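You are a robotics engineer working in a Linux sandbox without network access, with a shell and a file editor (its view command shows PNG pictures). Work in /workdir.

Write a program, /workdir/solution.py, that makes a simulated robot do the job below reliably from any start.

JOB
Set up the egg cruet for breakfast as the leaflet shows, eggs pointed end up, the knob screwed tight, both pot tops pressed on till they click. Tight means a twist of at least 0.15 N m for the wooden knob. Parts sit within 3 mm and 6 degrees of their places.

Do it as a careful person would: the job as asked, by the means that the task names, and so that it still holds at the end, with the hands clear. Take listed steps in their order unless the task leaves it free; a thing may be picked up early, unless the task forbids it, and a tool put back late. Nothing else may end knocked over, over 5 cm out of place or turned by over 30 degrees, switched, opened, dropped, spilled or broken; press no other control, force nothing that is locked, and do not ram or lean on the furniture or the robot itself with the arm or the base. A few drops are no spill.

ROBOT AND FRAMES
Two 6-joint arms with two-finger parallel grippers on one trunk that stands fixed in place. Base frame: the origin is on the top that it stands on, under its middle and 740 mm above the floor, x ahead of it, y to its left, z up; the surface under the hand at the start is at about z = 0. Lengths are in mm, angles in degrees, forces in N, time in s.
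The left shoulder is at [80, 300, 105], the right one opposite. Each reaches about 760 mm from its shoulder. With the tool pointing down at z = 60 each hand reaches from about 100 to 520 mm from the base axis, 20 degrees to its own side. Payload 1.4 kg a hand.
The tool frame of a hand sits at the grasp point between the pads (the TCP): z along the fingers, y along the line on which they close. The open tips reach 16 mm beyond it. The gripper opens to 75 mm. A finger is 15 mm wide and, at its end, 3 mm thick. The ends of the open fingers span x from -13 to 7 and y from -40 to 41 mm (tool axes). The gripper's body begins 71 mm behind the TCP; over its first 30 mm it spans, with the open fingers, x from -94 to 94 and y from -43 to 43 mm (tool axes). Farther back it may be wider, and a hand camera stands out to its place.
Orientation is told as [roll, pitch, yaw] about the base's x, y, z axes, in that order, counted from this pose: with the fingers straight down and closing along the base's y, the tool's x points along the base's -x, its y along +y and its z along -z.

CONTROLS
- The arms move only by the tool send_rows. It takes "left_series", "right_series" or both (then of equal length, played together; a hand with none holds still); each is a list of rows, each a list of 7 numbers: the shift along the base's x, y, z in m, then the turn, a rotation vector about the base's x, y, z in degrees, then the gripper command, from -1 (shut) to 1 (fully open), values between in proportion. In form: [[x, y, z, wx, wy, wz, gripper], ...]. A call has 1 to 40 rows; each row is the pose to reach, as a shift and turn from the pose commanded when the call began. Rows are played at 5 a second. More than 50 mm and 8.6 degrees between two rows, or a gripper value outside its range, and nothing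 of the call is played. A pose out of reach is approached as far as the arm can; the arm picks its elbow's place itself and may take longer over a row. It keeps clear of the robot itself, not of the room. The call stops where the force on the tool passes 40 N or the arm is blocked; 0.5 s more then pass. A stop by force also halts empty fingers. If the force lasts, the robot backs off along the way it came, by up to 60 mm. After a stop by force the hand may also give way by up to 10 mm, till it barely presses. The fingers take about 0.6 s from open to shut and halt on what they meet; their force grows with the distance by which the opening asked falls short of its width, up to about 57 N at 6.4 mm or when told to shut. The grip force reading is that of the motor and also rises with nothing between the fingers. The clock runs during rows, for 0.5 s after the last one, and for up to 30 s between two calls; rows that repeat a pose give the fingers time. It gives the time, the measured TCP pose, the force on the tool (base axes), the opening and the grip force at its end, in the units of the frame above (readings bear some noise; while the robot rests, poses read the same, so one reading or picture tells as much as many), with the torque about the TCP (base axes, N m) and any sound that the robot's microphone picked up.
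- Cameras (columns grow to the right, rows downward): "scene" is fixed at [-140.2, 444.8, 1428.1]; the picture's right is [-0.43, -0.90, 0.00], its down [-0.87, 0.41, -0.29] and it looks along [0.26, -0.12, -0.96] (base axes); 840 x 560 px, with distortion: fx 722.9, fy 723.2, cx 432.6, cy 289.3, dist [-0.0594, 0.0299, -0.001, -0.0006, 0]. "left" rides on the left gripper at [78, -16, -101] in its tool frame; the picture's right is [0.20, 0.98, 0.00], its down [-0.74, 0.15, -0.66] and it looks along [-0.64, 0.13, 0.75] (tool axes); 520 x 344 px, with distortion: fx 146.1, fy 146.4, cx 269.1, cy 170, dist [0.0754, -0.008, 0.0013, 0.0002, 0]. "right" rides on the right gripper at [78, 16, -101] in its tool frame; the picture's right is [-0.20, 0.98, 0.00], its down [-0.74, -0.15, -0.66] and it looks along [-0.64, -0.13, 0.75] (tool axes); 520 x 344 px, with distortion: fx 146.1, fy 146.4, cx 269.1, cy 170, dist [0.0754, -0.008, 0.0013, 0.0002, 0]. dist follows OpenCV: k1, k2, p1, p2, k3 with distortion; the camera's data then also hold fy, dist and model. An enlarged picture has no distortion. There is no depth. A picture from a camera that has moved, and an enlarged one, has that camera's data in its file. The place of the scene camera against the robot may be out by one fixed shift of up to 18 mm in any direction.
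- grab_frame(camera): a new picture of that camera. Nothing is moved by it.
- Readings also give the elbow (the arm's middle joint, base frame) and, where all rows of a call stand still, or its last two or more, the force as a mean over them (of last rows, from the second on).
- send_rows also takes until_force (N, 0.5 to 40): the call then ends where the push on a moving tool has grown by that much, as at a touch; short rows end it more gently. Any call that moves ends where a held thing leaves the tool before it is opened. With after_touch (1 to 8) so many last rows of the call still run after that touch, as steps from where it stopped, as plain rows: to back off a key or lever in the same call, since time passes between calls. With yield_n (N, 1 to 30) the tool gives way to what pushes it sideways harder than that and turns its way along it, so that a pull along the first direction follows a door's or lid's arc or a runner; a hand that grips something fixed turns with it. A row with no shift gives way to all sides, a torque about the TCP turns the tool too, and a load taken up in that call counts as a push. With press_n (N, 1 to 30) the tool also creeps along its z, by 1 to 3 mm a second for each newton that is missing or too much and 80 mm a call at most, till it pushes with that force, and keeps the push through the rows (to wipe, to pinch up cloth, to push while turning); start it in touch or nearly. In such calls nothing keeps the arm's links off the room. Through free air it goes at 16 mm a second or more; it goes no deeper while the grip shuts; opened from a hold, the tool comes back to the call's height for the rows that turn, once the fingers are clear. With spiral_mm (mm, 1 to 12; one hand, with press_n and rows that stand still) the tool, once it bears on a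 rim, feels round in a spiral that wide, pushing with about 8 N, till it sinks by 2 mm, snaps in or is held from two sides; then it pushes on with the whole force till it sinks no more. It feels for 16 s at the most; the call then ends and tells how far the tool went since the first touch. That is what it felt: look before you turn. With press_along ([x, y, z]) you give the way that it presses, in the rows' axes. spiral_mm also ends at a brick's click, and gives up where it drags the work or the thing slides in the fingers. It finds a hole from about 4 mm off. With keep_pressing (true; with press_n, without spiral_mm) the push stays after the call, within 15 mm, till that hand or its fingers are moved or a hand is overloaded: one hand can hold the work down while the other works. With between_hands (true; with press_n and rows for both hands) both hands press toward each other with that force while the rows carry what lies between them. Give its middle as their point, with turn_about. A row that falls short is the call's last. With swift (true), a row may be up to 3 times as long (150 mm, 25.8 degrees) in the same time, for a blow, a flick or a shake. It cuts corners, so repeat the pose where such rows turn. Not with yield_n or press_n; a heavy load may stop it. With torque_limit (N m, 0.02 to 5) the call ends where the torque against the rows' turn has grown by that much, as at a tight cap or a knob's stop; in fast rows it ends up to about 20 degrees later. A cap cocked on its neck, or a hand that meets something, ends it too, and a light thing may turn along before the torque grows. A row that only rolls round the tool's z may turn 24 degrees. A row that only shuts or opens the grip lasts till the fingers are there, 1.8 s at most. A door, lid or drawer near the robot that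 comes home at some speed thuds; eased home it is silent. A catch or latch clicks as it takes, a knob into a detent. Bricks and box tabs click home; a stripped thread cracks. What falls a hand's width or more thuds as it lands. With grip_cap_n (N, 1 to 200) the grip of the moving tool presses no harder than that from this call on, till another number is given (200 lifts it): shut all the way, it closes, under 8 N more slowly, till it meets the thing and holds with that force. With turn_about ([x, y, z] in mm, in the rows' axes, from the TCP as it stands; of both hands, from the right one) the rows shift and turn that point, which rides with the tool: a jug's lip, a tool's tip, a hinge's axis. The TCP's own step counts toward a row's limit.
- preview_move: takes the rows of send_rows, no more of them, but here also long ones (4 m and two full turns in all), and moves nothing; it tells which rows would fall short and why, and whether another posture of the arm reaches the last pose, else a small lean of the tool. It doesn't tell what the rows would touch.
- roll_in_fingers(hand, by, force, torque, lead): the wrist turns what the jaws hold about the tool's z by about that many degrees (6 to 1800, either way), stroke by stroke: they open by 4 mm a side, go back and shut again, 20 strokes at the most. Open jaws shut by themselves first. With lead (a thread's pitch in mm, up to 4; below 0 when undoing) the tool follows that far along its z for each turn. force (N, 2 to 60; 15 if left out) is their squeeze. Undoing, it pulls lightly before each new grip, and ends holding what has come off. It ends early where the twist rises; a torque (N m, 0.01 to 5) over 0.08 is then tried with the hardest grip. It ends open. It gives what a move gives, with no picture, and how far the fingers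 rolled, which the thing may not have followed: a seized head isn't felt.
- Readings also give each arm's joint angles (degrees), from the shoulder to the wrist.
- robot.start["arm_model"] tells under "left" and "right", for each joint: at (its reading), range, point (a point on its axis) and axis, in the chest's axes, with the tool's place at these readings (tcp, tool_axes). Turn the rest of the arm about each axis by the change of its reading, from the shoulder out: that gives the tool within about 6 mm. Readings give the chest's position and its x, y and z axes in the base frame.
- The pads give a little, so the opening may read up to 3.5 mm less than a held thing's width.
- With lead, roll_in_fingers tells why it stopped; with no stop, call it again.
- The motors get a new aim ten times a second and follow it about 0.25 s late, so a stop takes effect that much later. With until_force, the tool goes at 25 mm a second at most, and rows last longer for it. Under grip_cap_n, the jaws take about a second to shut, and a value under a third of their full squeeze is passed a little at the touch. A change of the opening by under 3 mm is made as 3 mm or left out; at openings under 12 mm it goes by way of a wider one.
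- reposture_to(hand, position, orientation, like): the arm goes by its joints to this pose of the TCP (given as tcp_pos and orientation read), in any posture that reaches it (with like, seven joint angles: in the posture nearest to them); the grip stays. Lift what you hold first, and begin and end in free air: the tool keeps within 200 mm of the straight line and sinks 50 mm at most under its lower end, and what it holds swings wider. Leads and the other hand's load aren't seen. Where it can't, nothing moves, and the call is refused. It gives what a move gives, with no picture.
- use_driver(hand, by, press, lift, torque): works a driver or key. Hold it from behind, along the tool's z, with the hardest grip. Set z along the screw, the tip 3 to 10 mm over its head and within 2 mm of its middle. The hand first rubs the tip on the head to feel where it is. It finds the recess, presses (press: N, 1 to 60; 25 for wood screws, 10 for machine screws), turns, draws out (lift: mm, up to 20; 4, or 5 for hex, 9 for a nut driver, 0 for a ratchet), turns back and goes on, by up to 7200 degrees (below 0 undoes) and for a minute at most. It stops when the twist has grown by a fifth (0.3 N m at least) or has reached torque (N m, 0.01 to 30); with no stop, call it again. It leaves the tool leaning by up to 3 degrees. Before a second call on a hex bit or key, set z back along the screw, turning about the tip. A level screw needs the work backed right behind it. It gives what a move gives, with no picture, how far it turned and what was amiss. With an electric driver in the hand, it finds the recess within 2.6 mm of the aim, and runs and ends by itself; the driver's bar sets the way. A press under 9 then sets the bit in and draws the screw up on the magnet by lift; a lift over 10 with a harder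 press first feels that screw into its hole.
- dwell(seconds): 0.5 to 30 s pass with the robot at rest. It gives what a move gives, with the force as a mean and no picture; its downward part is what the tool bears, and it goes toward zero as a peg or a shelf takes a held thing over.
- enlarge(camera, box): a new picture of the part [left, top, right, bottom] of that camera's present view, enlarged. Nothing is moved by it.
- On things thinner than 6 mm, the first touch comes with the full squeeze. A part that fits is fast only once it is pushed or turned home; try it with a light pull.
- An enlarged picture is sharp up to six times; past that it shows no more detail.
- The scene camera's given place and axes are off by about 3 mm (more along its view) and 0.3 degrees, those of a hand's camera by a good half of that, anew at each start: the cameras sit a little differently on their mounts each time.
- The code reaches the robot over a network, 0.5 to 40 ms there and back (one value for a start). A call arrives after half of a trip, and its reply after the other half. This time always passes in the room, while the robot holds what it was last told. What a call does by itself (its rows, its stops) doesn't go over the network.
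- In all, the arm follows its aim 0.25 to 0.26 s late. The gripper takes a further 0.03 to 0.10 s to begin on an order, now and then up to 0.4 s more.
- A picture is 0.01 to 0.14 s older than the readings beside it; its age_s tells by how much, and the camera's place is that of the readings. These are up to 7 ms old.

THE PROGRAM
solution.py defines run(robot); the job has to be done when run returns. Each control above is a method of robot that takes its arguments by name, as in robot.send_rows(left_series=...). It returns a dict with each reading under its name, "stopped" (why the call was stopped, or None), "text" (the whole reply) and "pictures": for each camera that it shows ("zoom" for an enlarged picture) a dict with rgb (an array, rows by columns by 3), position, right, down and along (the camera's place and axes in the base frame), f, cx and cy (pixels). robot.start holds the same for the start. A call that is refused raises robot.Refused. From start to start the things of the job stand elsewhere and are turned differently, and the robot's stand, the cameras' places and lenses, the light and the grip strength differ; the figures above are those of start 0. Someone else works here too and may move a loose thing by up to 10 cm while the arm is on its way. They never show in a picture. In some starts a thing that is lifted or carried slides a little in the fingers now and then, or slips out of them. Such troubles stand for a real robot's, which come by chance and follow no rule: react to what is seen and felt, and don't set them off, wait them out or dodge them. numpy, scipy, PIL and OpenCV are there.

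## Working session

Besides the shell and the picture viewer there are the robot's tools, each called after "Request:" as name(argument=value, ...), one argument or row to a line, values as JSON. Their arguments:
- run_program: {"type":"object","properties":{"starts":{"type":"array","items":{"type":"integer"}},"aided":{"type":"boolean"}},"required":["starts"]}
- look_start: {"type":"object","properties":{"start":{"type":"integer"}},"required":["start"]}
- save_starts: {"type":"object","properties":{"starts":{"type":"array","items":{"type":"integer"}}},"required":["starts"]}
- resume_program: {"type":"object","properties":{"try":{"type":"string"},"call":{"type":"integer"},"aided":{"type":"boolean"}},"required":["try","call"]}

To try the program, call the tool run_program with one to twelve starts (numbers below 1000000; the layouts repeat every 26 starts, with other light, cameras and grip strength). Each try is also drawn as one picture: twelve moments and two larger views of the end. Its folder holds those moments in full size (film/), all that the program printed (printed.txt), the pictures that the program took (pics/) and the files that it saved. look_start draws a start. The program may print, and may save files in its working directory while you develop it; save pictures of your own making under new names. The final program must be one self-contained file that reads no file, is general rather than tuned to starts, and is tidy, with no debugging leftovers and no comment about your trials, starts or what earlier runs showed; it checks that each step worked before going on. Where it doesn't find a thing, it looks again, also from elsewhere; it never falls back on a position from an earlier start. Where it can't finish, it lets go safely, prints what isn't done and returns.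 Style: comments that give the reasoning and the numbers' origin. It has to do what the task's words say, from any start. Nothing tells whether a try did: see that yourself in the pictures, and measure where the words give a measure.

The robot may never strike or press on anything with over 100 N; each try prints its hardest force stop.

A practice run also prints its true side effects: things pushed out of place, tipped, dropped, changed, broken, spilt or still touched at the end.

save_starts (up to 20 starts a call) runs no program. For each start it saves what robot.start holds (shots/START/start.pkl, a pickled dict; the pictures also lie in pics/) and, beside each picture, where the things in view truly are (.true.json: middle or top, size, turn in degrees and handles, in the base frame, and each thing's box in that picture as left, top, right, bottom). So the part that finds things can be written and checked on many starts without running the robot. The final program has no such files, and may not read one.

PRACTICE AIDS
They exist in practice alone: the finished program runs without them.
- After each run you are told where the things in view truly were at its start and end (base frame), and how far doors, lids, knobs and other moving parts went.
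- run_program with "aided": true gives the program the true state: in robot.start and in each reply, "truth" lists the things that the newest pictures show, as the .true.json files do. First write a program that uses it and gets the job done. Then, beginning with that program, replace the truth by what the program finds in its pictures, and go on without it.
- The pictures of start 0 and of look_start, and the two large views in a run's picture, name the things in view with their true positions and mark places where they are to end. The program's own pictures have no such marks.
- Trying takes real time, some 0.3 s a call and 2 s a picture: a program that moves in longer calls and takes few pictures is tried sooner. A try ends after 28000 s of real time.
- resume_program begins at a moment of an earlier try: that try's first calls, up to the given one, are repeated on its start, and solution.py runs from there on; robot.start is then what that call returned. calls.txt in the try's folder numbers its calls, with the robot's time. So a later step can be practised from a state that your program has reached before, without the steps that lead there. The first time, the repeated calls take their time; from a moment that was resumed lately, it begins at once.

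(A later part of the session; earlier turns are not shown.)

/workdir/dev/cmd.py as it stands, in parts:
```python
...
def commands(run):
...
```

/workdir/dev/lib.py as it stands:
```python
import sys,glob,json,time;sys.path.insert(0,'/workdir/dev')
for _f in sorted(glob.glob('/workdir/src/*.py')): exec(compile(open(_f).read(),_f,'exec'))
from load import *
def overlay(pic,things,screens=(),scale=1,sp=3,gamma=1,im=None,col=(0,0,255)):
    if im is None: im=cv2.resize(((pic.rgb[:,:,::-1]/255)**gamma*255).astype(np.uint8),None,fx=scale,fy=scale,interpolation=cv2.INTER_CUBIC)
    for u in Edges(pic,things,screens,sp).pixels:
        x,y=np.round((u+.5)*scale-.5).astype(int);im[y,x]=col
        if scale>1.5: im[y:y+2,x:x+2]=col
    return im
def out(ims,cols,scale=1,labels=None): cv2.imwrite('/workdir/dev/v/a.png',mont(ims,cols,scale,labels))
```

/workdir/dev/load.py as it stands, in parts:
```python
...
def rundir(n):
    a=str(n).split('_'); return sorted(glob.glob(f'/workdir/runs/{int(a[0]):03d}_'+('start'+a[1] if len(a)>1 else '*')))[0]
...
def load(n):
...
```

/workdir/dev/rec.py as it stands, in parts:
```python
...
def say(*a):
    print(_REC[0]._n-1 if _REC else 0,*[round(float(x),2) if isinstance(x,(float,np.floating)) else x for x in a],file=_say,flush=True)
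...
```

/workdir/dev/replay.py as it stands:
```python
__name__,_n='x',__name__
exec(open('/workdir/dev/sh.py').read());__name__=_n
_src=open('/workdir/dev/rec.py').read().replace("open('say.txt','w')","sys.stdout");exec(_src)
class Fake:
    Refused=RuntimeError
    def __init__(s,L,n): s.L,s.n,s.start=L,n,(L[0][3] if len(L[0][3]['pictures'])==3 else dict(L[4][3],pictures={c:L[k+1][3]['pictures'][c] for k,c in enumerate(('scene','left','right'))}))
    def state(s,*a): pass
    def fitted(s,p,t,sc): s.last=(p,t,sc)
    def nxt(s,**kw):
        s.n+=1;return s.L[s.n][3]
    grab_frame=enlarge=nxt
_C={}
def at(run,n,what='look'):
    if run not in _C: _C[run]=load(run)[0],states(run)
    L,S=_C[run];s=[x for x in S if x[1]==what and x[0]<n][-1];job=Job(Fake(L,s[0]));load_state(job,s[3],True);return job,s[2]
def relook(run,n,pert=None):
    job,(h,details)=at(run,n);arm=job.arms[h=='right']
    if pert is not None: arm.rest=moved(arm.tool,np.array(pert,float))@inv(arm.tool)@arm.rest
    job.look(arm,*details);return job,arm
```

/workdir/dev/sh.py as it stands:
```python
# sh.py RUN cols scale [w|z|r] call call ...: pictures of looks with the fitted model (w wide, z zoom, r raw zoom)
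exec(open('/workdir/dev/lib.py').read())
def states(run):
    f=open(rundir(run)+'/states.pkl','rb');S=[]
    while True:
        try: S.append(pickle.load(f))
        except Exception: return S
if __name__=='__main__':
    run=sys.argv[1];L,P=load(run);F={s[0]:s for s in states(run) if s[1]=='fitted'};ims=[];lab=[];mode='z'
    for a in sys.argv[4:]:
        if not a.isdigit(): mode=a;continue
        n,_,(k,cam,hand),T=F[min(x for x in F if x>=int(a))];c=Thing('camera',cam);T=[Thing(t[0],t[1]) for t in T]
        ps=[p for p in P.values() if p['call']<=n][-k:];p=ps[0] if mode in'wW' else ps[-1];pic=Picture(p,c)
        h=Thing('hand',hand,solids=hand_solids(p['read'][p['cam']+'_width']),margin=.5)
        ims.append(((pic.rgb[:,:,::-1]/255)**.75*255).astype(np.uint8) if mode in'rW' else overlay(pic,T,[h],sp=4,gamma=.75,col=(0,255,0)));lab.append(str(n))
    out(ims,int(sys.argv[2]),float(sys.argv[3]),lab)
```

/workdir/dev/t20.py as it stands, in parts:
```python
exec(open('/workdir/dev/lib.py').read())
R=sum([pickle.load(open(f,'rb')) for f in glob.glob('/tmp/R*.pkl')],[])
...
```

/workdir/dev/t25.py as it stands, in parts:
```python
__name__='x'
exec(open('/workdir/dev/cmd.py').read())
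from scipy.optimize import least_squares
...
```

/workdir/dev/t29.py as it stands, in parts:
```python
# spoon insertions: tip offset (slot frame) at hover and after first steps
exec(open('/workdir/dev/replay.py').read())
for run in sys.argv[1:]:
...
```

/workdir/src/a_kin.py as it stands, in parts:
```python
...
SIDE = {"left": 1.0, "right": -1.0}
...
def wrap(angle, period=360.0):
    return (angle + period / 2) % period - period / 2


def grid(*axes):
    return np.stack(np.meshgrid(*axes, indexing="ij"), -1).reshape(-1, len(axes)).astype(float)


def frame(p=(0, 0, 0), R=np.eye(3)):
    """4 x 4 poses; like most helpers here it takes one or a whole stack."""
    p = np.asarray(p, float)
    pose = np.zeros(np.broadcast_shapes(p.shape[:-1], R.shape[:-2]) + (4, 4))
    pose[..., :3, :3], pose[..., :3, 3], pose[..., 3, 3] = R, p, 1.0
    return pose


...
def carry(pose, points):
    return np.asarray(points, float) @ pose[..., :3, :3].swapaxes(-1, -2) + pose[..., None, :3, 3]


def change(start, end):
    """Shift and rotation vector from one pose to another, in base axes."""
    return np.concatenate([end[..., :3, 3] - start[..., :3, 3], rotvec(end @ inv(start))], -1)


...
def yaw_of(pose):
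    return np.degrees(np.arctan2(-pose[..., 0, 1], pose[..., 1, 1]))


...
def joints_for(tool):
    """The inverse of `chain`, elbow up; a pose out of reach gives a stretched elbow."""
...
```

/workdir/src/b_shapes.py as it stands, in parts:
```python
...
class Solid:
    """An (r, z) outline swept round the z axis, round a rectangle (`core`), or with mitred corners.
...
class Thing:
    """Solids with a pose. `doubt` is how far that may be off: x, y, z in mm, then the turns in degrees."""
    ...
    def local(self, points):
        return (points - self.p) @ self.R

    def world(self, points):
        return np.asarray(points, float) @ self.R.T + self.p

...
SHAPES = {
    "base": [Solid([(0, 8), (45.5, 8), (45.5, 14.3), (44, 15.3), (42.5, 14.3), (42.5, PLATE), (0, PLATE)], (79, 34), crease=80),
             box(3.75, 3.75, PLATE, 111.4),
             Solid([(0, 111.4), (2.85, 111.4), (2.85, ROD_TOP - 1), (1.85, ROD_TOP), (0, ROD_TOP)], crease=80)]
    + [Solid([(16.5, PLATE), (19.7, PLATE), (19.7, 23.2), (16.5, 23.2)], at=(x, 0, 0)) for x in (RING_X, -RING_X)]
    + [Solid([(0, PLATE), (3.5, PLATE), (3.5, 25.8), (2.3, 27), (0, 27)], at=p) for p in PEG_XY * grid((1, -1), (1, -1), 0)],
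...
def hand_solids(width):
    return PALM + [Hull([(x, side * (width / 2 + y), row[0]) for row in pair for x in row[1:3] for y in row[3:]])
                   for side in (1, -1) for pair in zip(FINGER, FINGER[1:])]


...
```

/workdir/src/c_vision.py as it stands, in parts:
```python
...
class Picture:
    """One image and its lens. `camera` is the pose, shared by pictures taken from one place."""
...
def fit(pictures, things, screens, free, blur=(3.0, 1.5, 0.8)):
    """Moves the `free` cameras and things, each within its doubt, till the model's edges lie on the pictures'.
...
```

```bash
cd /workdir && awk '$1>=955 && $1<=1220' runs/025_start53/say.txt | grep -E "MOVE|sink|TROUBLE|PLACED|travel" | cut -c1-130 | head -90
```

```text
956   PLACED spoon 0.47 303.0 [ 0.9  -0.52  0.08] 0.44 0.1
956 MOVE spoon right 20.76 [ 454. -149.    8.] to [379. 182.  30.] lean 50 yaw 0 RELAY
956 travel left 3 [ 55. -14.  96.  73.   0.  -0.]
958 travel right 3 [ 28.  -1. 114.  19. -20. -20.]
975 travel right 3 [59. 21. 59. 50. 27. 27.]
979 travel right 3 [51. 36. 50. 47. 33. 33.]
989   sink 67.91 72.6 [-3.6 -4.4 -3.1] 
990   sink 60.91 71.64 [-2.9 -4.  -1.2] 
991   sink 53.91 72.0 [2.8 2.6 3. ] 
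992   sink 46.91 71.34 [-3.2 -4.   1.2] 
993   sink 46.91 71.72 [2.1 2.6 4.7] SHAKEN
1009   sink 68.16 72.58 [-6.  -5.6 -3.7] 
1010   sink 61.16 71.96 [-5.4 -4.9 -2.7] 
1011   sink 54.16 71.59 [-5.7 -6.3 -3. ] 
1012   sink 47.16 71.47 [-5.1 -5.8  0.4] 
1013   sink 47.16 72.1 [6.2 5.3 7.7] SHAKEN
1032   sink 71.06 72.36 [-2.5 -3.2 -2.3] 
1033   sink 64.06 71.65 [-3.4 -4.4 -0.4] 
1034   sink 57.06 71.63 [-3.1 -4.5 -0.3] 
1035   sink 50.06 66.8 [-3.5 -3.2  0.9] 
1036   sink 43.06 66.06 [-2.4 -2.2  4.7] 
1037   sink 43.06 65.7 [5.  6.  8.4] SHAKEN
1041 TROUBLE the spoon does not go in
1041 MOVE spoon right 27.54 [376. 191.  96.] to [377. 183.  30.] lean 53 yaw 12 RELAY
1041 travel right 2 [40. 17. 56. 44. 46. 38.]
1044 travel right 2 [49. 37. 51. 43. 39. 30.]
1071   sink 66.27 71.85 [-9.2 -9.7 -6.3] 
1072   sink 59.27 71.62 [-2.6 -3.1  0.1] 
1073   sink 52.27 62.99 [-8.7 -8.8 -5.4] 
1074   sink 48.27 63.38 [2.2 2.4 4.1] 
1075   sink 44.27 62.87 [2.4 1.1 4.7] 
1076   sink 40.27 62.64 [4.7 3.7 6.1] 
1077   sink 40.27 62.35 [5.  4.  6.2] SHAKEN
1093   sink 69.94 73.69 [-3.4 -3.8 -2.2] 
1094   sink 62.94 72.17 [6.8 6.4 5.6] 
1095   sink 55.94 71.29 [-3.  -3.7  0.1] 
1096   sink 48.94 67.98 [-4.4 -5.3 -0.8] 
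1097   sink 48.94 66.15 [1.5 1.5 3.6] SHAKEN
1098   sink 41.94 65.97 [6.4 7.1 8.2] SHAKEN
1111   sink 70.6 75.38 [-3.7 -3.4 -3.2] 
1112   sink 63.6 69.56 [-5.4 -5.3 -4. ] 
1113   sink 56.6 63.0 [-3.9 -3.1 -3.1] 
1114   sink 52.6 63.0 [3.2 3.1 3.5] 
1115   sink 48.6 62.71 [7.6 6.6 6.1] 
1116   sink 44.6 61.77 [3.2 2.3 5.1] 
1117   sink 40.6 61.0 [1.3 0.5 5.1] 
1118   sink 40.6 57.77 [7.6 6.8 6.3] SHAKEN
1119   sink 36.6 57.0 [4.  2.3 4.9] SHAKEN
1123 TROUBLE the spoon does not go in
1123 MOVE spoon right 31.66 [372. 182.  87.] to [371. 181.  30.] lean 57 yaw 12 RELAY
1123 travel right 2 [48. 28. 48. 58. 41. 31.]
1126 travel right 2 [49. 34. 56. 39. 39. 29.]
1145   sink 68.33 73.59 [-4.2 -3.3 -2.7] 
1146   sink 61.33 68.66 [-3.2 -4.1 -2.3] 
1147   sink 54.33 61.21 [0.7 1.2 0.4] 
1148   sink 50.33 57.32 [1.9 1.9 3.4] 
1149   sink 46.33 55.33 [9.6 8.5 5. ] 
1150   sink 42.33 52.56 [3.6 2.9 3.4] 
1151   sink 38.33 50.08 [2.8 2.5 3.6] 
1152   sink 34.33 47.08 [2.1 2.  3.2] 
1153   sink 30.33 44.6 [2.5 1.5 2.6] 
1154   sink 26.33 43.12 [2.  2.4 4.4] 
1155   sink 22.33 42.35 [1.7 1.  5.4] 
1156   sink 22.33 38.33 [4.3 3.5 4.9] SHAKEN
1157   sink 18.33 37.16 [5.5 4.8 6.4] SHAKEN
1173   sink 69.88 73.37 [-3.7 -3.1 -1.4] 
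1174   sink 62.88 71.27 [-4.  -5.  -2.1] 
1175   sink 55.88 71.25 [-2.4 -2.9  0.2] 
1176   sink 48.88 70.54 [-4.  -5.3  0.3] 
1177   sink 48.88 67.02 [7.8 7.8 8. ] SHAKEN
1178   sink 41.88 66.02 [-1.3 -1.7  2.1] SHAKEN
1200   sink 69.83 72.5 [8.4 7.1 3.4] 
1201   sink 62.83 67.46 [-2.9 -3.  -1.4] 
1202   sink 55.83 62.02 [ 0.3  0.3 -0.1] 
1203   sink 51.83 56.31 [1.6 1.  1.7] 
1204   sink 47.83 51.71 [3.5 2.8 2.9] 
1205   sink 29.83 33.0 [2.4 2.  1.8] 
1206   sink 11.83 18.74 [-4.8 -6.1 -0.2] 
1207   sink 7.83 15.84 [0.9 0.8 1.9] 
1208   sink 3.83 10.83 [1.4 0.2 1.5] 
1209   sink -0.17 7.62 [0.8 0.4 1.2] 
1210   sink -4.17 3.62 [ 0.3 -0.6  1.1] 
1211   sink -8.17 0.01 [2.9 2.1 3.8] 
1216   PLACED spoon 0.49 357.0 [ 0.3  -1.44  1.15] 0.98 1.25
1216 MOVE spoon left 9.62 [375. 179.  30.] to [412. 215.  30.] lean 10 yaw 180 
1216 travel right 3 [-55. -14.  96.  73.  -0.   0.]
1218 travel left 3 [-22.  15.  79.  85. -11. -75.]
```

```bash
cd /workdir && export OMP_NUM_THREADS=1 && cat > dev/t30.py <<'EOF'
__name__='x'
exec(open('/workdir/dev/cmd.py').read())
np.set_printoptions(precision=1,suppress=True,linewidth=250,floatmode='fixed',sign=' ')
for o in commands(sys.argv[1]):
    if int(sys.argv[2])<=o['n']<=int(sys.argv[3]):
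        print(o['n'],o['h'][0],len(o['rows']),'q',joints_for(o['m1']),'asked',change(o['c0'],o['c1']),'got',change(o['m0'],o['m1']),'lag',change(o['m1'],o['c1']))
        if len(sys.argv)>4: print('    ',o['text'][:int(sys.argv[4])].replace('\n',' | '))
EOF
python dev/t30.py 25_33 884 904; python dev/t30.py 25_33 905 908 420
```

```text
884 r 2 q [ 11.5   3.2 105.8  38.7  -3.5 -15.4] asked [ 0.0  0.0  0.0  0.0  0.0 -0.0] got [ 0.0  0.1  0.2 -0.0 -0.1 -0.0] lag [ 3.8 -1.4 11.1  0.5 -1.5  0.4]
885 r 13 q [ 11.3   3.8  86.5  57.4  -3.5 -15.3] asked [-1.2 -1.8 83.9 -0.0 -0.0 -0.0] got [-2.6 -2.3 81.4 -0.1  0.0 -0.2] lag [ 5.2 -0.9 13.6  0.6 -1.5  0.5]
886 r 2 q [ 11.4   3.7  86.6  57.3  -3.5 -15.3] asked [ 0.0  0.0  0.0 -0.0  0.0  0.0] got [-0.1  0.3  0.1 -0.0 -0.1  0.1] lag [ 5.3 -1.2 13.5  0.6 -1.4  0.4]
889 r 20 q [ 34.7  18.4  50.3  67.6   5.8   3.7] asked [-14.3 189.6  93.6   0.5 -12.6  44.7] got [-11.2 189.0  95.4   0.4 -12.6  43.9] lag [ 2.2 -0.5 11.7  1.3 -0.6  1.5]
890 r 9 q [ 50.8  32.9  41.3  71.4  13.1  17.3] asked [-70.9 127.0 -66.7  -7.1   3.3  30.8] got [-70.6 125.9 -65.8  -6.8   3.1  31.1] lag [  1.9   0.5  10.8   1.2   0.4   1.1]
893 r 9 q [ 51.4  37.2  35.4  75.4  14.1  18.0] asked [-1.1  6.6 -7.6 -0.7  1.4  1.2] got [-4.1  7.0 -9.4 -1.5  1.8  1.7] lag [  4.9   0.1  12.6   2.0   0.1   0.5]
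896 r 9 q [ 50.8  36.5  37.0  73.5  14.2  17.6] asked [ 5.5 -0.7  2.8  0.8 -0.6 -0.9] got [ 5.9 -0.4  0.1  0.8 -0.4 -1.0] lag [ 4.5 -0.2 15.3  2.0 -0.2  0.6]
899 r 9 q [ 50.8  37.3  35.4  74.6  14.1  17.7] asked [-0.3 -0.9  2.4 -0.1 -0.2 -0.1] got [ 0.5 -0.2  0.2 -0.3  0.1 -0.0] lag [ 3.8 -0.9 17.4  2.2 -0.4  0.5]
902 r 9 q [ 50.9  36.0  36.8  73.9  14.0  17.7] asked [-0.4 -0.2  2.6  0.3 -0.2  0.1] got [-2.2 -1.0  4.4  0.5 -0.5  0.2] lag [ 5.6 -0.1 15.6  2.0 -0.2  0.4]
905 r 4 q [ 50.9  38.3  33.6  75.1  14.0  17.5] asked [ 2.1  2.9 -7.4 -1.1  0.9 -0.0] got [ 3.3  3.8 -3.5 -0.2  0.3 -0.2] lag [ 4.4 -1.0 11.7  1.2  0.4  0.6]
     t: 1199.1 | left_tcp_pos: [204.7, 505.1, 221.6] | left_orientation: [-0.3, -24.9, 54.7] | left_force: [-0.6, -0.4, -0.3] | left_wrist_torque: [-0.02, -0.03, -0.03] | left_width: 42.5 | left_gripper_force: 0.0 | left_joint angles: [-55.0, -13.9, 0.0, 95.2, 73.8, 89.6, -0.3] | left_elbow: [35.1, 264.0, 360.8] | right_tcp_pos: [349.4, 99.5, 222.5] | right_orientation: [2.1, -35.5, 71.9] | right_force: [-0.1, 0.4, 0.9] | right_wrist_torque: [0.
906 r 4 q [ 50.8  41.1  28.9  75.0  14.1  17.6] asked [ 1.6  2.2 -7.6 -1.1  0.9  0.0] got [ 8.7  9.9  2.3  1.6 -1.3  0.1] lag [-2.8 -8.6  1.8 -1.5  2.5  0.6]
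     t: 1200.5 | left_tcp_pos: [204.7, 505.1, 221.6] | left_orientation: [-0.3, -24.9, 54.7] | left_force: [-0.5, 1.4, 0.3] | left_wrist_torque: [-0.02, 0.01, 0.01] | left_width: 42.5 | left_gripper_force: 0.1 | left_joint angles: [-55.0, -13.9, 0.0, 95.2, 73.8, 89.6, -0.3] | left_elbow: [35.1, 264.0, 360.8] | right_tcp_pos: [358.1, 109.4, 224.8] | right_orientation: [1.2, -37.4, 72.5] | right_force: [-0.2, -0.4, -1.9] | right_wrist_torque: [0.2
907 r 4 q [ 51.0  45.6  23.4  72.4  14.0  17.5] asked [ 1.6  2.3 -7.9 -1.1  0.9  0.0] got [15.6 20.8 -3.5  2.7 -2.3 -0.0] lag [-16.7 -27.1  -2.6  -5.4   5.7   0.7]
     t: 1201.8 | left_tcp_pos: [204.7, 505.0, 221.6] | left_orientation: [-0.3, -24.9, 54.7] | left_force: [0.5, 0.5, 0.8] | left_wrist_torque: [-0.01, -0.02, -0.03] | left_width: 42.5 | left_gripper_force: 0.0 | left_joint angles: [-55.0, -13.9, 0.0, 95.2, 73.8, 89.6, -0.3] | left_elbow: [35.1, 264.0, 360.8] | right_tcp_pos: [373.7, 130.2, 221.3] | right_orientation: [-0.6, -40.7, 73.6] | right_force: [-6.1, -7.3, -9.1] | right_wrist_torque: [0
908 r 19 q [ 51.0  46.7  26.2  71.7  13.5  17.7] asked [ 17.9  27.4 -22.6   2.5  -4.0  -0.7] got [  1.2   0.3 -25.2  -2.8   1.7  -0.1] lag [ 0.0  0.0  0.0  0.0 -0.0  0.0]
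     t: 1203.9 | left_tcp_pos: [205.2, 504.7, 221.6] | left_orientation: [-0.3, -24.9, 54.6] | left_force: [-0.2, 0.0, 0.8] | left_wrist_torque: [0.01, -0.01, -0.04] | left_width: 42.5 | left_gripper_force: 0.0 | left_joint angles: [-54.9, -13.9, 0.0, 95.2, 73.8, 89.6, -0.2] | left_elbow: [35.1, 264.0, 360.8] | right_tcp_pos: [374.9, 130.5, 196.1] | right_orientation: [0.4, -37.5, 72.9] | right_force: [3.9, 3.7, 0.5] | right_wrist_torque: [-0.14
```

```bash
cd /workdir && export OMP_NUM_THREADS=1 && python - <<'EOF'
exec(open('/workdir/dev/lib.py').read())
L,P=load('25_33')
for n in (902,905,906,907):
    t=L[n][3]['text'];print(n,L[n][2],t[t.find('right_tcp_pos'):].replace('\n',' | ')[:900]);print()
for n in (904,918):
    for t in L[n][3].get('truth') or L[n-1][3].get('truth') or []:
        if 'spoon' in str(t.get('name')) or 'gallery' in str(t.get('name')) or 'base' in str(t.get('name')): print(n,t)
EOF
```

```text
902 {'right_series': [[-0.000184, -0.00022, 0.004253, 0.155482, -0.119784, 0.03144, -1.0], [-0.005233, 0.003044, 0.0085, 0.31242, -0.23767, 0.76288, -1.0], [-0.002797, 0.001307, 0.0085, 0.311691, -0.238622, 0.412881, -1.0], [-0.001064, 0.000101, 0.007513, 0.311428, -0.238942, 0.162914, -1.0], [-0.000374, -0.000346, 0.006229, 0.311558, -0.238748, 0.062956, -1.0], [-0.000376, -0.000296, 0.005043, 0.31187, -0.238318, 0.062995, -1.0], [-0.000379, -0.000246, 0.003856, 0.312181, -0.237888, 0.063033, -1.0], [-0.000381, -0.000209, 0.002965, 0.312415, -0.237566, 0.063062, -1.0], [-0.000382, -0.000192, 0.002569, 0.312519, -0.237422, 0.063074, -1.0]]} right_tcp_pos: [346.1, 95.7, 226.0] | right_orientation: [1.8, -35.8, 72.3] | right_force: [6.7, 7.9, 6.0] | right_wrist_torque: [-0.06, 0.07, 0.02] | right_width: 20.9 | right_gripper_force: 42.7 | right_joint angles: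 [50.9, 36.0, 0.0, 36.7, 74.0, 76.0, -17.7] | right_elbow: [171.0, -164.0, 318.1] | right joints allow a turn about the tool's z of: [140.0, -100.0] | chest position: [-0.0, -0.0, 105.1] | chest axes: [[1.0, 0.0, 0.0], [0.0, 1.0, 0.0], [0.0, 0.0, 1.0]] | stops so far: 2

905 {'right_series': [[0.000766, 0.001053, -0.002707, -0.388843, 0.315014, -0.013899, -1.0], [0.001531, 0.002104, -0.005416, -0.7777, 0.63001, -0.027788, -1.0], [0.001912, 0.002628, -0.006771, -0.972135, 0.787502, -0.034729, -1.0], [0.002102, 0.00289, -0.007449, -1.069353, 0.866246, -0.038198, -1.0]]} right_tcp_pos: [349.4, 99.5, 222.5] | right_orientation: [2.1, -35.5, 71.9] | right_force: [-0.1, 0.4, 0.9] | right_wrist_torque: [0.04, 0.01, -0.02] | right_width: 20.9 | right_gripper_force: 42.6 | right_joint angles: [50.9, 38.3, 0.0, 33.5, 75.2, 76.0, -17.5] | right_elbow: [176.0, -157.1, 312.0] | right joints allow a turn about the tool's z of: [140.0, -100.0] | chest position: [-0.0, -0.0, 105.1] | chest axes: [[1.0, 0.0, 0.0], [0.0, 1.0, 0.0], [0.0, 0.0, 1.0]] | stops so far: 2

906 {'right_series': [[0.000575, 0.000817, -0.002754, -0.39633, 0.31922, 0.012345, -1.0], [0.001148, 0.001631, -0.005511, -0.792665, 0.638435, 0.024699, -1.0], [0.001433, 0.002037, -0.00689, -0.990833, 0.798041, 0.03088, -1.0], [0.001575, 0.002239, -0.007579, -1.089918, 0.877843, 0.033971, -1.0]]} right_tcp_pos: [358.1, 109.4, 224.8] | right_orientation: [1.2, -37.4, 72.5] | right_force: [-0.2, -0.4, -1.9] | right_wrist_torque: [0.25, -0.15, -0.03] | right_width: 20.9 | right_gripper_force: 42.6 | right_joint angles: [50.8, 41.0, 0.0, 29.1, 74.8, 75.9, -17.6] | right_elbow: [182.1, -149.9, 304.0] | right joints allow a turn about the tool's z of: [140.0, -100.0] | chest position: [-0.0, -0.0, 105.1] | chest axes: [[1.0, 0.0,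 0.0], [0.0, 1.0, 0.0], [0.0, 0.0, 1.0]] | stops so far: 2

907 {'right_series': [[0.000589, 0.000839, -0.002877, -0.396288, 0.319275, 0.012261, -1.0], [0.001174, 0.001673, -0.005758, -0.79258, 0.638545, 0.024532, -1.0], [0.001464, 0.002087, -0.0072, -0.990728, 0.798178, 0.030671, -1.0], [0.001609, 0.002294, -0.007922, -1.089802, 0.877994, 0.033741, -1.0]]} right_tcp_pos: [373.7, 130.2, 221.3] | right_orientation: [-0.6, -40.7, 73.6] | right_force: [-6.1, -7.3, -9.1] | right_wrist_torque: [0.91, -0.76, 0.0] | right_width: 20.9 | right_gripper_force: 42.0 | right_joint angles: [51.0, 44.9, 0.0, 24.7, 71.7, 76.0, -17.5] | right_elbow: [190.0, -140.1, 292.0] | right joints allow a turn about the tool's z of: [140.0, -100.0] | chest position: [-0.0, -0.0, 105.1] | chest axes: [[1.0, 0.0, 0.0], [0.0, 1.0, 0.0], [0.0, 0.0, 1.0]] | stops so far: 2

904 {'name': 'cruet base', 'centre': [370.0, 119.0, 63.0], 'size': [250.0, 160.0, 125.0], 'yaw': -105.0, 'tilt': 0, 'foot_top_z': [0.0, 125.0]}
904 {'name': 'spoon gallery', 'centre': [370.0, 119.0, 104.0], 'size': [85.0, 85.0, 17.0], 'yaw': -15.0, 'tilt': 0, 'foot_top_z': [96.0, 113.0]}
904 {'name': 'egg spoon', 'centre': [429.0, -79.0, 61.0], 'size': [22.0, 6.0, 106.0], 'yaw': -89.0, 'tilt': 0, 'foot_top_z': [8.0, 114.0]}
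904 {'name': 'egg spoon', 'centre': [431.0, -129.0, 61.0], 'size': [22.0, 6.0, 106.0], 'yaw': -89.0, 'tilt': 0, 'foot_top_z': [8.0, 114.0]}
904 {'name': 'egg spoon', 'centre': [432.0, -179.0, 61.0], 'size': [22.0, 6.0, 106.0], 'yaw': -89.0, 'tilt': 0, 'foot_top_z': [8.0, 114.0]}
918 {'name': 'cruet base', 'centre': [370.0, 119.0, 63.0], 'size': [250.0, 160.0, 125.0], 'yaw': -105.0, 'tilt': 0, 'foot_top_z': [0.0, 125.0]}
918 {'name': 'spoon gallery', 'centre': [370.0, 119.0, 104.0], 'size': [85.0, 85.0, 17.0], 'yaw': -15.0, 'tilt': 0, 'foot_top_z': [96.0, 113.0]}
918 {'name': 'egg spoon', 'centre': [429.0, -79.0, 61.0], 'size': [22.0, 6.0, 106.0], 'yaw': -89.0, 'tilt': 0, 'foot_top_z': [8.0, 114.0]}
918 {'name': 'egg spoon', 'centre': [431.0, -129.0, 61.0], 'size': [22.0, 6.0, 106.0], 'yaw': -89.0, 'tilt': 0, 'foot_top_z': [8.0, 114.0]}
918 {'name': 'egg spoon', 'centre': [432.0, -179.0, 61.0], 'size': [22.0, 6.0, 106.0], 'yaw': -89.0, 'tilt': 0, 'foot_top_z': [8.0, 114.0]}
```

```bash
cd /workdir && export OMP_NUM_THREADS=1 && cat > dev/t31.py <<'EOF'
# spoon yaw: estimate against truth, through each move
exec(open('/workdir/dev/replay.py').read())
for run in sys.argv[1:]:
    L,P=load(run);S=states(run);say_=open(rundir(run)+'/say.txt').read().split('\n')
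    marks=[(int(l.split()[0]),l) for l in say_ if 'MOVE spoon' in l]
    F=[s for s in S if s[1]=='fitted']
    for (a,l),(b,_) in zip(marks,marks[1:]+[(9999,'')]):
        o=[];last=None
        for n,_,(k,cam,hand),T in F:
            if not a<n<=b: continue
            sp=[t for t in T if t[0]=='spoon']
            if not sp: continue
            sp=min(sp,key=lambda t:norm(carry(t[1],[(0,0,100)])[0]-hand[:3,3]))
            tr=[t for j in range(k) for t in L[n-j][3].get('truth') or []]
            c=carry(sp[1],[(0,0,53)])[0];ts=[t for t in tr if t['name']=='egg spoon' and norm(t['centre']-c)<12];g=[t for t in tr if t['name']=='spoon gallery']
            if ts:
                t=ts[0];o.append('%d%s'%(round(wrap(yaw_of(sp[1])-t['yaw']-90,180)),'^' if sp[1][2,3]>40 else ''))
                last='END %d'%wrap(t['yaw']-g[0]['yaw'],90) if g else ''
            else: o.append('.')
        print(run,a,l.split()[3][0],l[l.find('lean'):],'|',*o,last)
EOF
python dev/t31.py 25_28 25_29 25_30 25_31 25_32 25_35 25_36 25_53
```

```text
25_28 822 r lean 35 yaw 0 RELAY | . . . . . . . . . . None
25_28 870 l lean 15 yaw 180  | . . . . . . . . . . . . . . . . . None
25_28 937 l lean 55 yaw 0  | . . . . . 0^ 0^ 0^ 1^ 0^ 1 END -1
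25_28 980 r lean 50 yaw 0  | . . . . . -7^ . . . -5 END 3
25_28 1022 r lean 35 yaw 0  | -2 0 -1 -4^ . . . . . . . . -2^ -1^ -1^ . END 1
25_29 963 r lean 35 yaw -90  | . . . . . . . . . None
25_29 1002 r lean 20 yaw 0 RELAY | . . . . . . . . . . None
25_29 1042 l lean 35 yaw 0  | . . . . . 0^ 0^ 0^ 0^ 0^ -1^ -1^ -1 END 2
25_29 1097 r lean 20 yaw 0  | -1 -1 -1 -2^ -1^ -1^ 0^ -1^ -1^ 0^ -1^ 0 END 1
25_29 1145 r lean 20 yaw 0  | 0 -1 -1 -2^ -2^ -2^ -1^ -1^ -2^ -1^ -2^ -1 END 2
25_30 822 r lean 25 yaw 0 RELAY | 2 . . . . . -2^ . . . . . END 6
25_30 870 l lean 45 yaw 0  | . . . . . . . . . . . 2^ 1^ 2^ 2^ 5 END -2
25_30 931 r lean 55 yaw -90  | . . . . . . -3^ . . . . . END 0
25_30 980 r lean 30 yaw 0  | . -3 . . . -5^ . . . . END 6
25_30 1020 r lean 30 yaw 0  | . . . . . . . . . . . None
25_31 763 r lean 30 yaw 0 RELAY | -2 -3 -4 -4 -7^ -6^ -5^ -5^ -5^ -5^ -4 END 6
25_31 808 l lean 15 yaw 180  | -1 0 0 -2 1^ 0^ 1^ 1^ 1^ 1^ 1^ -1 END -1
25_31 858 r lean 50 yaw 0 RELAY | . . . . . . . . . None
25_31 897 l lean 35 yaw 0  | . . . . . . . . . . . . . . . . . None
25_31 964 l lean 37 yaw -4 RELAY | . . . . . . None
25_31 990 r lean 50 yaw 0  | . . . . . . . . . . None
25_31 1034 r lean 50 yaw 0 RELAY | 3 3 2 3 -1^ -1^ -1^ -2^ -1^ -1^ -1^ -1 END 2
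25_31 1080 l lean 20 yaw 0  | -2 -1 -1 0^ 1^ 0^ 0^ 1^ 0^ 0 END 0
25_31 1123 r lean 45 yaw 0  | 0 1 -1 -2 -4^ -4^ -4^ -4^ -4^ -4^ -2 END 4
25_32 788 r lean 20 yaw 0 RELAY | . . . . . . . . . . None
25_32 835 l lean 10 yaw 180  | . . . . . . . . . None
25_32 876 r lean 50 yaw -90  | . . . . . . . . . . . . None
25_32 933 r lean 16 yaw -84 RELAY | . . None
25_32 940 l lean -45 yaw 0  | 3 END -5
25_32 971 r lean 20 yaw 0 RELAY | . -2 -2 -3^ -3^ -3^ -3^ -3^ -3^ 0 END 3
25_32 1018 l lean 5 yaw 180  | -1 -1 -1 0^ 0^ -1^ -1^ 0 END 0
25_32 1058 r lean 50 yaw 90  | -5 -2 -1 -1 -2^ -3^ -3^ -3^ -3^ -3^ -6 END 4
25_32 1103 r lean 25 yaw 0  | -2 -2 -2 -5^ . -4^ -4^ -5^ -4 END 5
25_32 1141 l lean -45 yaw 0  | None
25_32 1142 l lean -45 yaw 0  | None
25_32 1142 l lean -45 yaw 0  | None
25_32 1142 l lean -45 yaw 0  | None
25_32 1142 l lean -45 yaw 0  | None
25_32 1142 l lean -45 yaw 0  | None
25_32 1142 l lean -45 yaw 0  | None
25_32 1142 l lean -45 yaw 0  | None
25_35 836 r lean 50 yaw 0 RELAY | . . . . . . . . . . . . . None
25_35 891 l lean 10 yaw 180  | . . . . . . . . . . None
25_35 934 l lean 35 yaw 0  | 1 3 3 4^ 4^ 3^ 3^ 4^ 4 END -3
25_35 975 r lean 45 yaw 0  | -2 -4 -5 -6 -6 -9^ -6^ -6^ -5^ -6^ -6^ -6^ -6 END 7
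25_35 1032 l lean 45 yaw 0  | 2 3 4 5 6 7^ 7^ 7^ 7^ 6^ 9 END -6
25_36 875 r lean 30 yaw 0 RELAY | . . . . . . . . . . . . . . . . . . . . . None
25_36 961 r lean 33 yaw 3 RELAY | . . . . . . . . . . . . . . None
25_36 1020 l lean 10 yaw 180  | . . . . . . . . . None
25_36 1064 l lean 55 yaw 0  | . . 3 4^ . 2^ 3^ 2^ 2^ 3 END -2
25_36 1105 r lean 55 yaw 0  | -2 -3 -3 -7^ . . . . . . . . . END 14
25_36 1164 r lean 50 yaw 0  | 0 -3 -4 -8^ . . . . . . . . . . . . END 14
25_53 874 l lean 35 yaw 0 RELAY | 0 . 4 4 5^ 7^ . . . . . END -6
25_53 917 l lean 10 yaw 0  | . . . . -1^ . 0^ 0^ . 0 END 1
25_53 956 r lean 50 yaw 0 RELAY | . . . . . . . . . . . . . . . . . . . . . None
25_53 1041 r lean 53 yaw 12 RELAY | . . . . . . . . . . . . . . . . . . . None
25_53 1123 r lean 57 yaw 12 RELAY | . . . . . . . . . . . . . . . . . . . . None
25_53 1216 l lean 10 yaw 180  | . . . . . . . . . None
25_53 1256 l lean 50 yaw -90  | 0 -1 -1 -2 -2 -2 2^ 4^ 5^ 5^ 5^ 0 END -5
25_53 1303 l lean 55 yaw 0  | -2 -1 . . 3^ 1^ 1^ 1^ 2 END -2
```

```bash
cd /workdir && export OMP_NUM_THREADS=1 && rm -f dev/v/a.png && awk '$1>=975 && $1<=1032' runs/025_start35/say.txt | grep -vE "look|sink" | cut -c1-130 | head -40; python dev/sh.py 25_35 3 1 r 985 1001 1017 z 985 1001 1017
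```

```text
975   PLACED spoon 0.57 362.0 [ 0.35 -1.73 -0.91] 1.21 0.81
975 MOVE spoon right 3.0 [436. -97.   8.] to [338. 172.  30.] lean 45 yaw 0 
975 travel left 3 [ 55. -14.  96.  73.   0.  -0.]
977 travel right 3 [ 33.   7. 102.  30. -19. -22.]
981   steer [ 2.09 -1.87 -1.83  0.08  0.5   3.62]
984   steer [-2.92  0.47  3.49  0.09  0.21  1.96]
987   steer [0.66 2.16 0.96 0.03 0.1  1.81]
990   steer [-0.55 -1.31 -1.78  0.18  0.25  0.33]
993   steer [ 0.55 -1.48  0.64 -0.05 -0.17  0.33]
993   thing spoon 0.6 169.0 [436.84 -96.59   8.  ]
994   shut 21.4 16.9 [ 1.31 -0.76 -0.37 -0.07 -0.37  0.32] [-2.5 -1.8  0. ]
998   held 0.46 0.74  [-0.49 -0.47  0.45  1.77 -0.26  1.67] 21.1
998   lifted 21.1 tilt 0.67 [-1.2 -0.8 -1.4]
998 travel right 3 [43. 31. 47. 55. 40. 43.]
1002   held 0.57 0.64  [ 0.16 -0.09  0.22 -3.39 -0.22 -3.43] 21.1
1002 travel right 2 [51. 38. 45. 58. 33. 34.]
1005   held 0.60 0.63  [-0.23  0.13 -0.19 -0.37 -0.39 -0.49] 21.1
1005   steer [ 1.67  3.19  3.09  0.77 -0.81  1.49]
1008   held 0.59 0.58  [ 1.11  0.26 -1.38 -0.65  1.2  -0.38] 21.1
1008   steer [-6.14  2.69 -3.65 -0.31  0.36  0.27]
1011   held 0.62 0.62  [ 0.76  0.33 -0.94 -0.59  0.68 -0.38] 21.1
1011   steer [-0.31 -1.11  0.97 -0.33  0.04 -0.1 ]
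1014   held 0.61 0.62  [-0.04  0.   -0.16 -0.84 -0.2  -0.97] 21.1
1014   steer [ 0.42  0.02 -3.28 -0.3   0.09 -0.09]
1017   held 0.64 0.63  [-0.    0.07 -0.11 -0.5  -0.03 -0.54] 21.1
1017   steer [ 0.52 -0.47  1.35  0.03 -0.06 -0.07]
1032   PLACED spoon 0.53 408.0 [ 0.54 -0.26  0.3 ] 0.66 0.87
1032 MOVE spoon left 2.67 [437. -47.   8.] to [299. 204.  30.] lean 45 yaw 0 
1032 travel right 3 [-55. -14.  96.  73.  -0.   0.]
```

View /workdir/dev/v/a.png

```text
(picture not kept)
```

```bash
cd /workdir && export OMP_NUM_THREADS=1 && cat > dev/bowl.py <<'EOF'
# bowl.py RUN:call ...: bowl of the spoon nearest the hand, raw and with the model at the TRUE yaw
__name__='x'
exec(open('/workdir/dev/sh.py').read())
ims=[];ims2=[];lab=[]
for a in sys.argv[1:]:
    run,a=a.split(':');L,P=load(run);F={s[0]:s for s in states(run) if s[1]=='fitted'}
    n,_,(k,cam,hand),T=F[min(x for x in F if x>=int(a))];c=Thing('camera',cam);T=[Thing(t[0],t[1]) for t in T]
    p=[p for p in P.values() if p['call']<=n][-1];pic=Picture(p,c)
    sp=min([t for t in T if t.kind=='spoon'],key=lambda t:norm(t.world([0,0,90])-hand[:3,3]))
    bl=[t for t in T if t.kind=='block'][0]
    if sp.p[2]<12: sp.pose=frame(sp.p,bl.R)
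    v=c.local(sp.world([0,0,87]));c0=v[:2]/v[2];f=v[2]*9
    u=(grid(range(400),range(300))[:,::-1]-(150,200))/f+c0
    m=(u*pic.f+pic.centre).reshape(400,300,2).astype(np.float32)
    rgb=cv2.remap(pic.rgb,m,None,cv2.INTER_CUBIC)
    v=Picture(dict(rgb=rgb,f=f,cx=150.5-c0[0]*f,cy=200.5-c0[1]*f),c)
    ims.append(((rgb[:,:,::-1]/255)**.75*255).astype(np.uint8));ims2.append(overlay(v,T,[],sp=4,gamma=.75,col=(0,255,0)));lab.append('%s %d'%(run,n))
out(ims+ims2,len(ims),1,lab+lab)
EOF
rm -f dev/v/a.png; python dev/bowl.py 25_29:974 25_30:945 25_32:1068 25_35:993 25_31:778
```

```text
(no output)
```

View /workdir/dev/v/a.png

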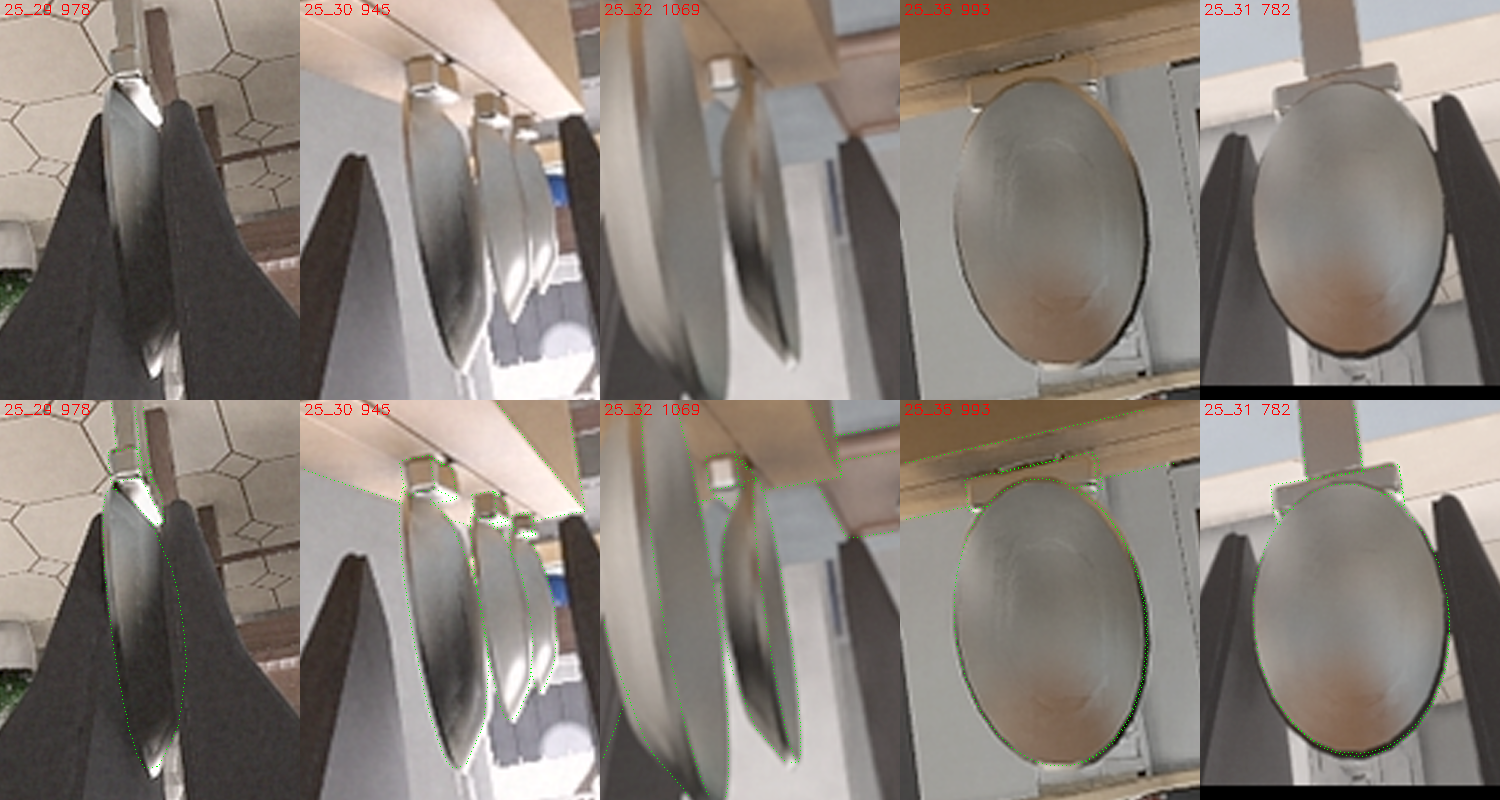

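```bash
cd /workdir && export OMP_NUM_THREADS=1 && cp -r src dev/old/src_run25 && cat > dev/t32.py <<'EOF'
# spoon shape variants: free fit of untouched spoons in the block against their holes
__name__='x'
exec(open('/workdir/dev/sh.py').read())
cases=[]
for run in '25_28 25_29 25_30 25_31 25_35 25_36 25_53'.split():
    L,P=load(run);seen=set()
    for n,what,a,T in [s for s in states(run) if s[1]=='fitted'][::-1]:
        k,cam,hand=a
        bl=[t for t in T if t[0]=='block'];sp=[t for t in T if t[0]=='spoon' and t[1][2,3]<12 and norm(carry(t[1],[(0,0,90)])[0]-hand[:3,3])<45]
        if k<2 or not sp or not bl: continue
        sp=min(sp,key=lambda t:norm(carry(t[1],[(0,0,90)])[0]-hand[:3,3]));y=round(((inv(bl[0][1])@sp[1])[1,3]-25)/50)*50+25;key=(y,hand[2,3]>115)
        if key in seen: continue
        seen.add(key);c=Thing('camera',cam);p=[p for p in P.values() if p['call']<=n][-1]
        cases.append((Picture(p,c),bl[0][1]@frame((0,y,4)),[Thing('block',bl[0][1]),Thing('hand',hand,solids=hand_solids(p['read'][p['cam']+'_width']),margin=.5)],SIDE[p['cam']],abs((inv(bl[0][1])@hand)[1,1])>.7))
pickle.dump(cases,open('/tmp/cases.pkl','wb')) if 0 else None
def variant(outline,z,k,x=-2.75,crease=70):
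    return [Solid(outline,at=(x,0,z),axes=np.array([[0,0,1],[1,0,0],[0,k,0]]),crease=crease)]+SHAPES['spoon'][1:]
def shell(ri,ro): return [(ri,0.8),(ri,0),(ro,0),(ro,1.0),(8,3.8),(4,5.5),(0,6),(0,0.8)]
V={'old':SHAPES['spoon']}
for ri,ro,z,k in eval(sys.argv[1]): V[str((ri,ro,z,k))]=variant(shell(ri,ro),z,k)
for name,S in V.items():
    R=[]
    for pic,pose,scr,side,face in cases:
        t=Thing('spoon',pose,(1.5,1.5,1.5,0,0,3),solids=S)
        for _ in range(3): fit([pic],[t],scr,[t],(3,2,1.2,.8))
        d=change(np.eye(4),inv(pose)@t.pose);R.append([d[0],d[1]*side,d[2],d[5]*side,t.score,face])
    R=np.array(R);f=R[:,5]>0
    print(name,f.sum(),'face-on',R[f,:5].mean(0),R[f,:4].std(0),'| edge-on',R[~f,:5].mean(0),R[~f,3].std().round(1))
EOF
python dev/t32.py "[(10.3,11,89.9,1.4545),(10.2,11,89.7,1.4545),(10.45,11,89.9,1.47),(10.5,11.1,89.8,1.47),(10.0,11,90,1.4545)]"
```

```text
old 50 face-on [ 0.39 -0.11  0.22  2.7   0.64] [1.13 0.62 0.43 2.26] | edge-on [-0.02 -0.48 -0.41  0.38  0.59] 0.6
(10.3, 11, 89.9, 1.4545) 50 face-on [-3.05 -0.52  1.23 -0.22  0.52] [1.29 0.56 0.94 2.19] | edge-on [-0.13 -0.6  -0.26  1.88  0.53] 2.6
(10.2, 11, 89.7, 1.4545) 50 face-on [-3.68 -0.55  1.68  0.57  0.51] [1.65 0.64 1.18 2.61] | edge-on [-0.12 -0.36 -0.44  1.11  0.57] 1.9
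(10.45, 11, 89.9, 1.47) 50 face-on [-1.44 -0.32  0.5  -0.24  0.55] [1.1  0.55 0.49 2.04] | edge-on [-0.21 -0.95 -0.09  2.16  0.53] 3.0
(10.5, 11.1, 89.8, 1.47) 50 face-on [-0.4  -0.14  0.24  0.21  0.55] [1.09 0.57 0.35 2.05] | edge-on [-0.15 -0.6  -0.44  1.42  0.57] 2.0
(10.0, 11, 90, 1.4545) 50 face-on [-3.88 -0.45  1.7   2.47  0.44] [1.75 0.7  1.39 2.98] | edge-on [-0.03 -0.61 -0.51  0.67  0.58] 1.1
```

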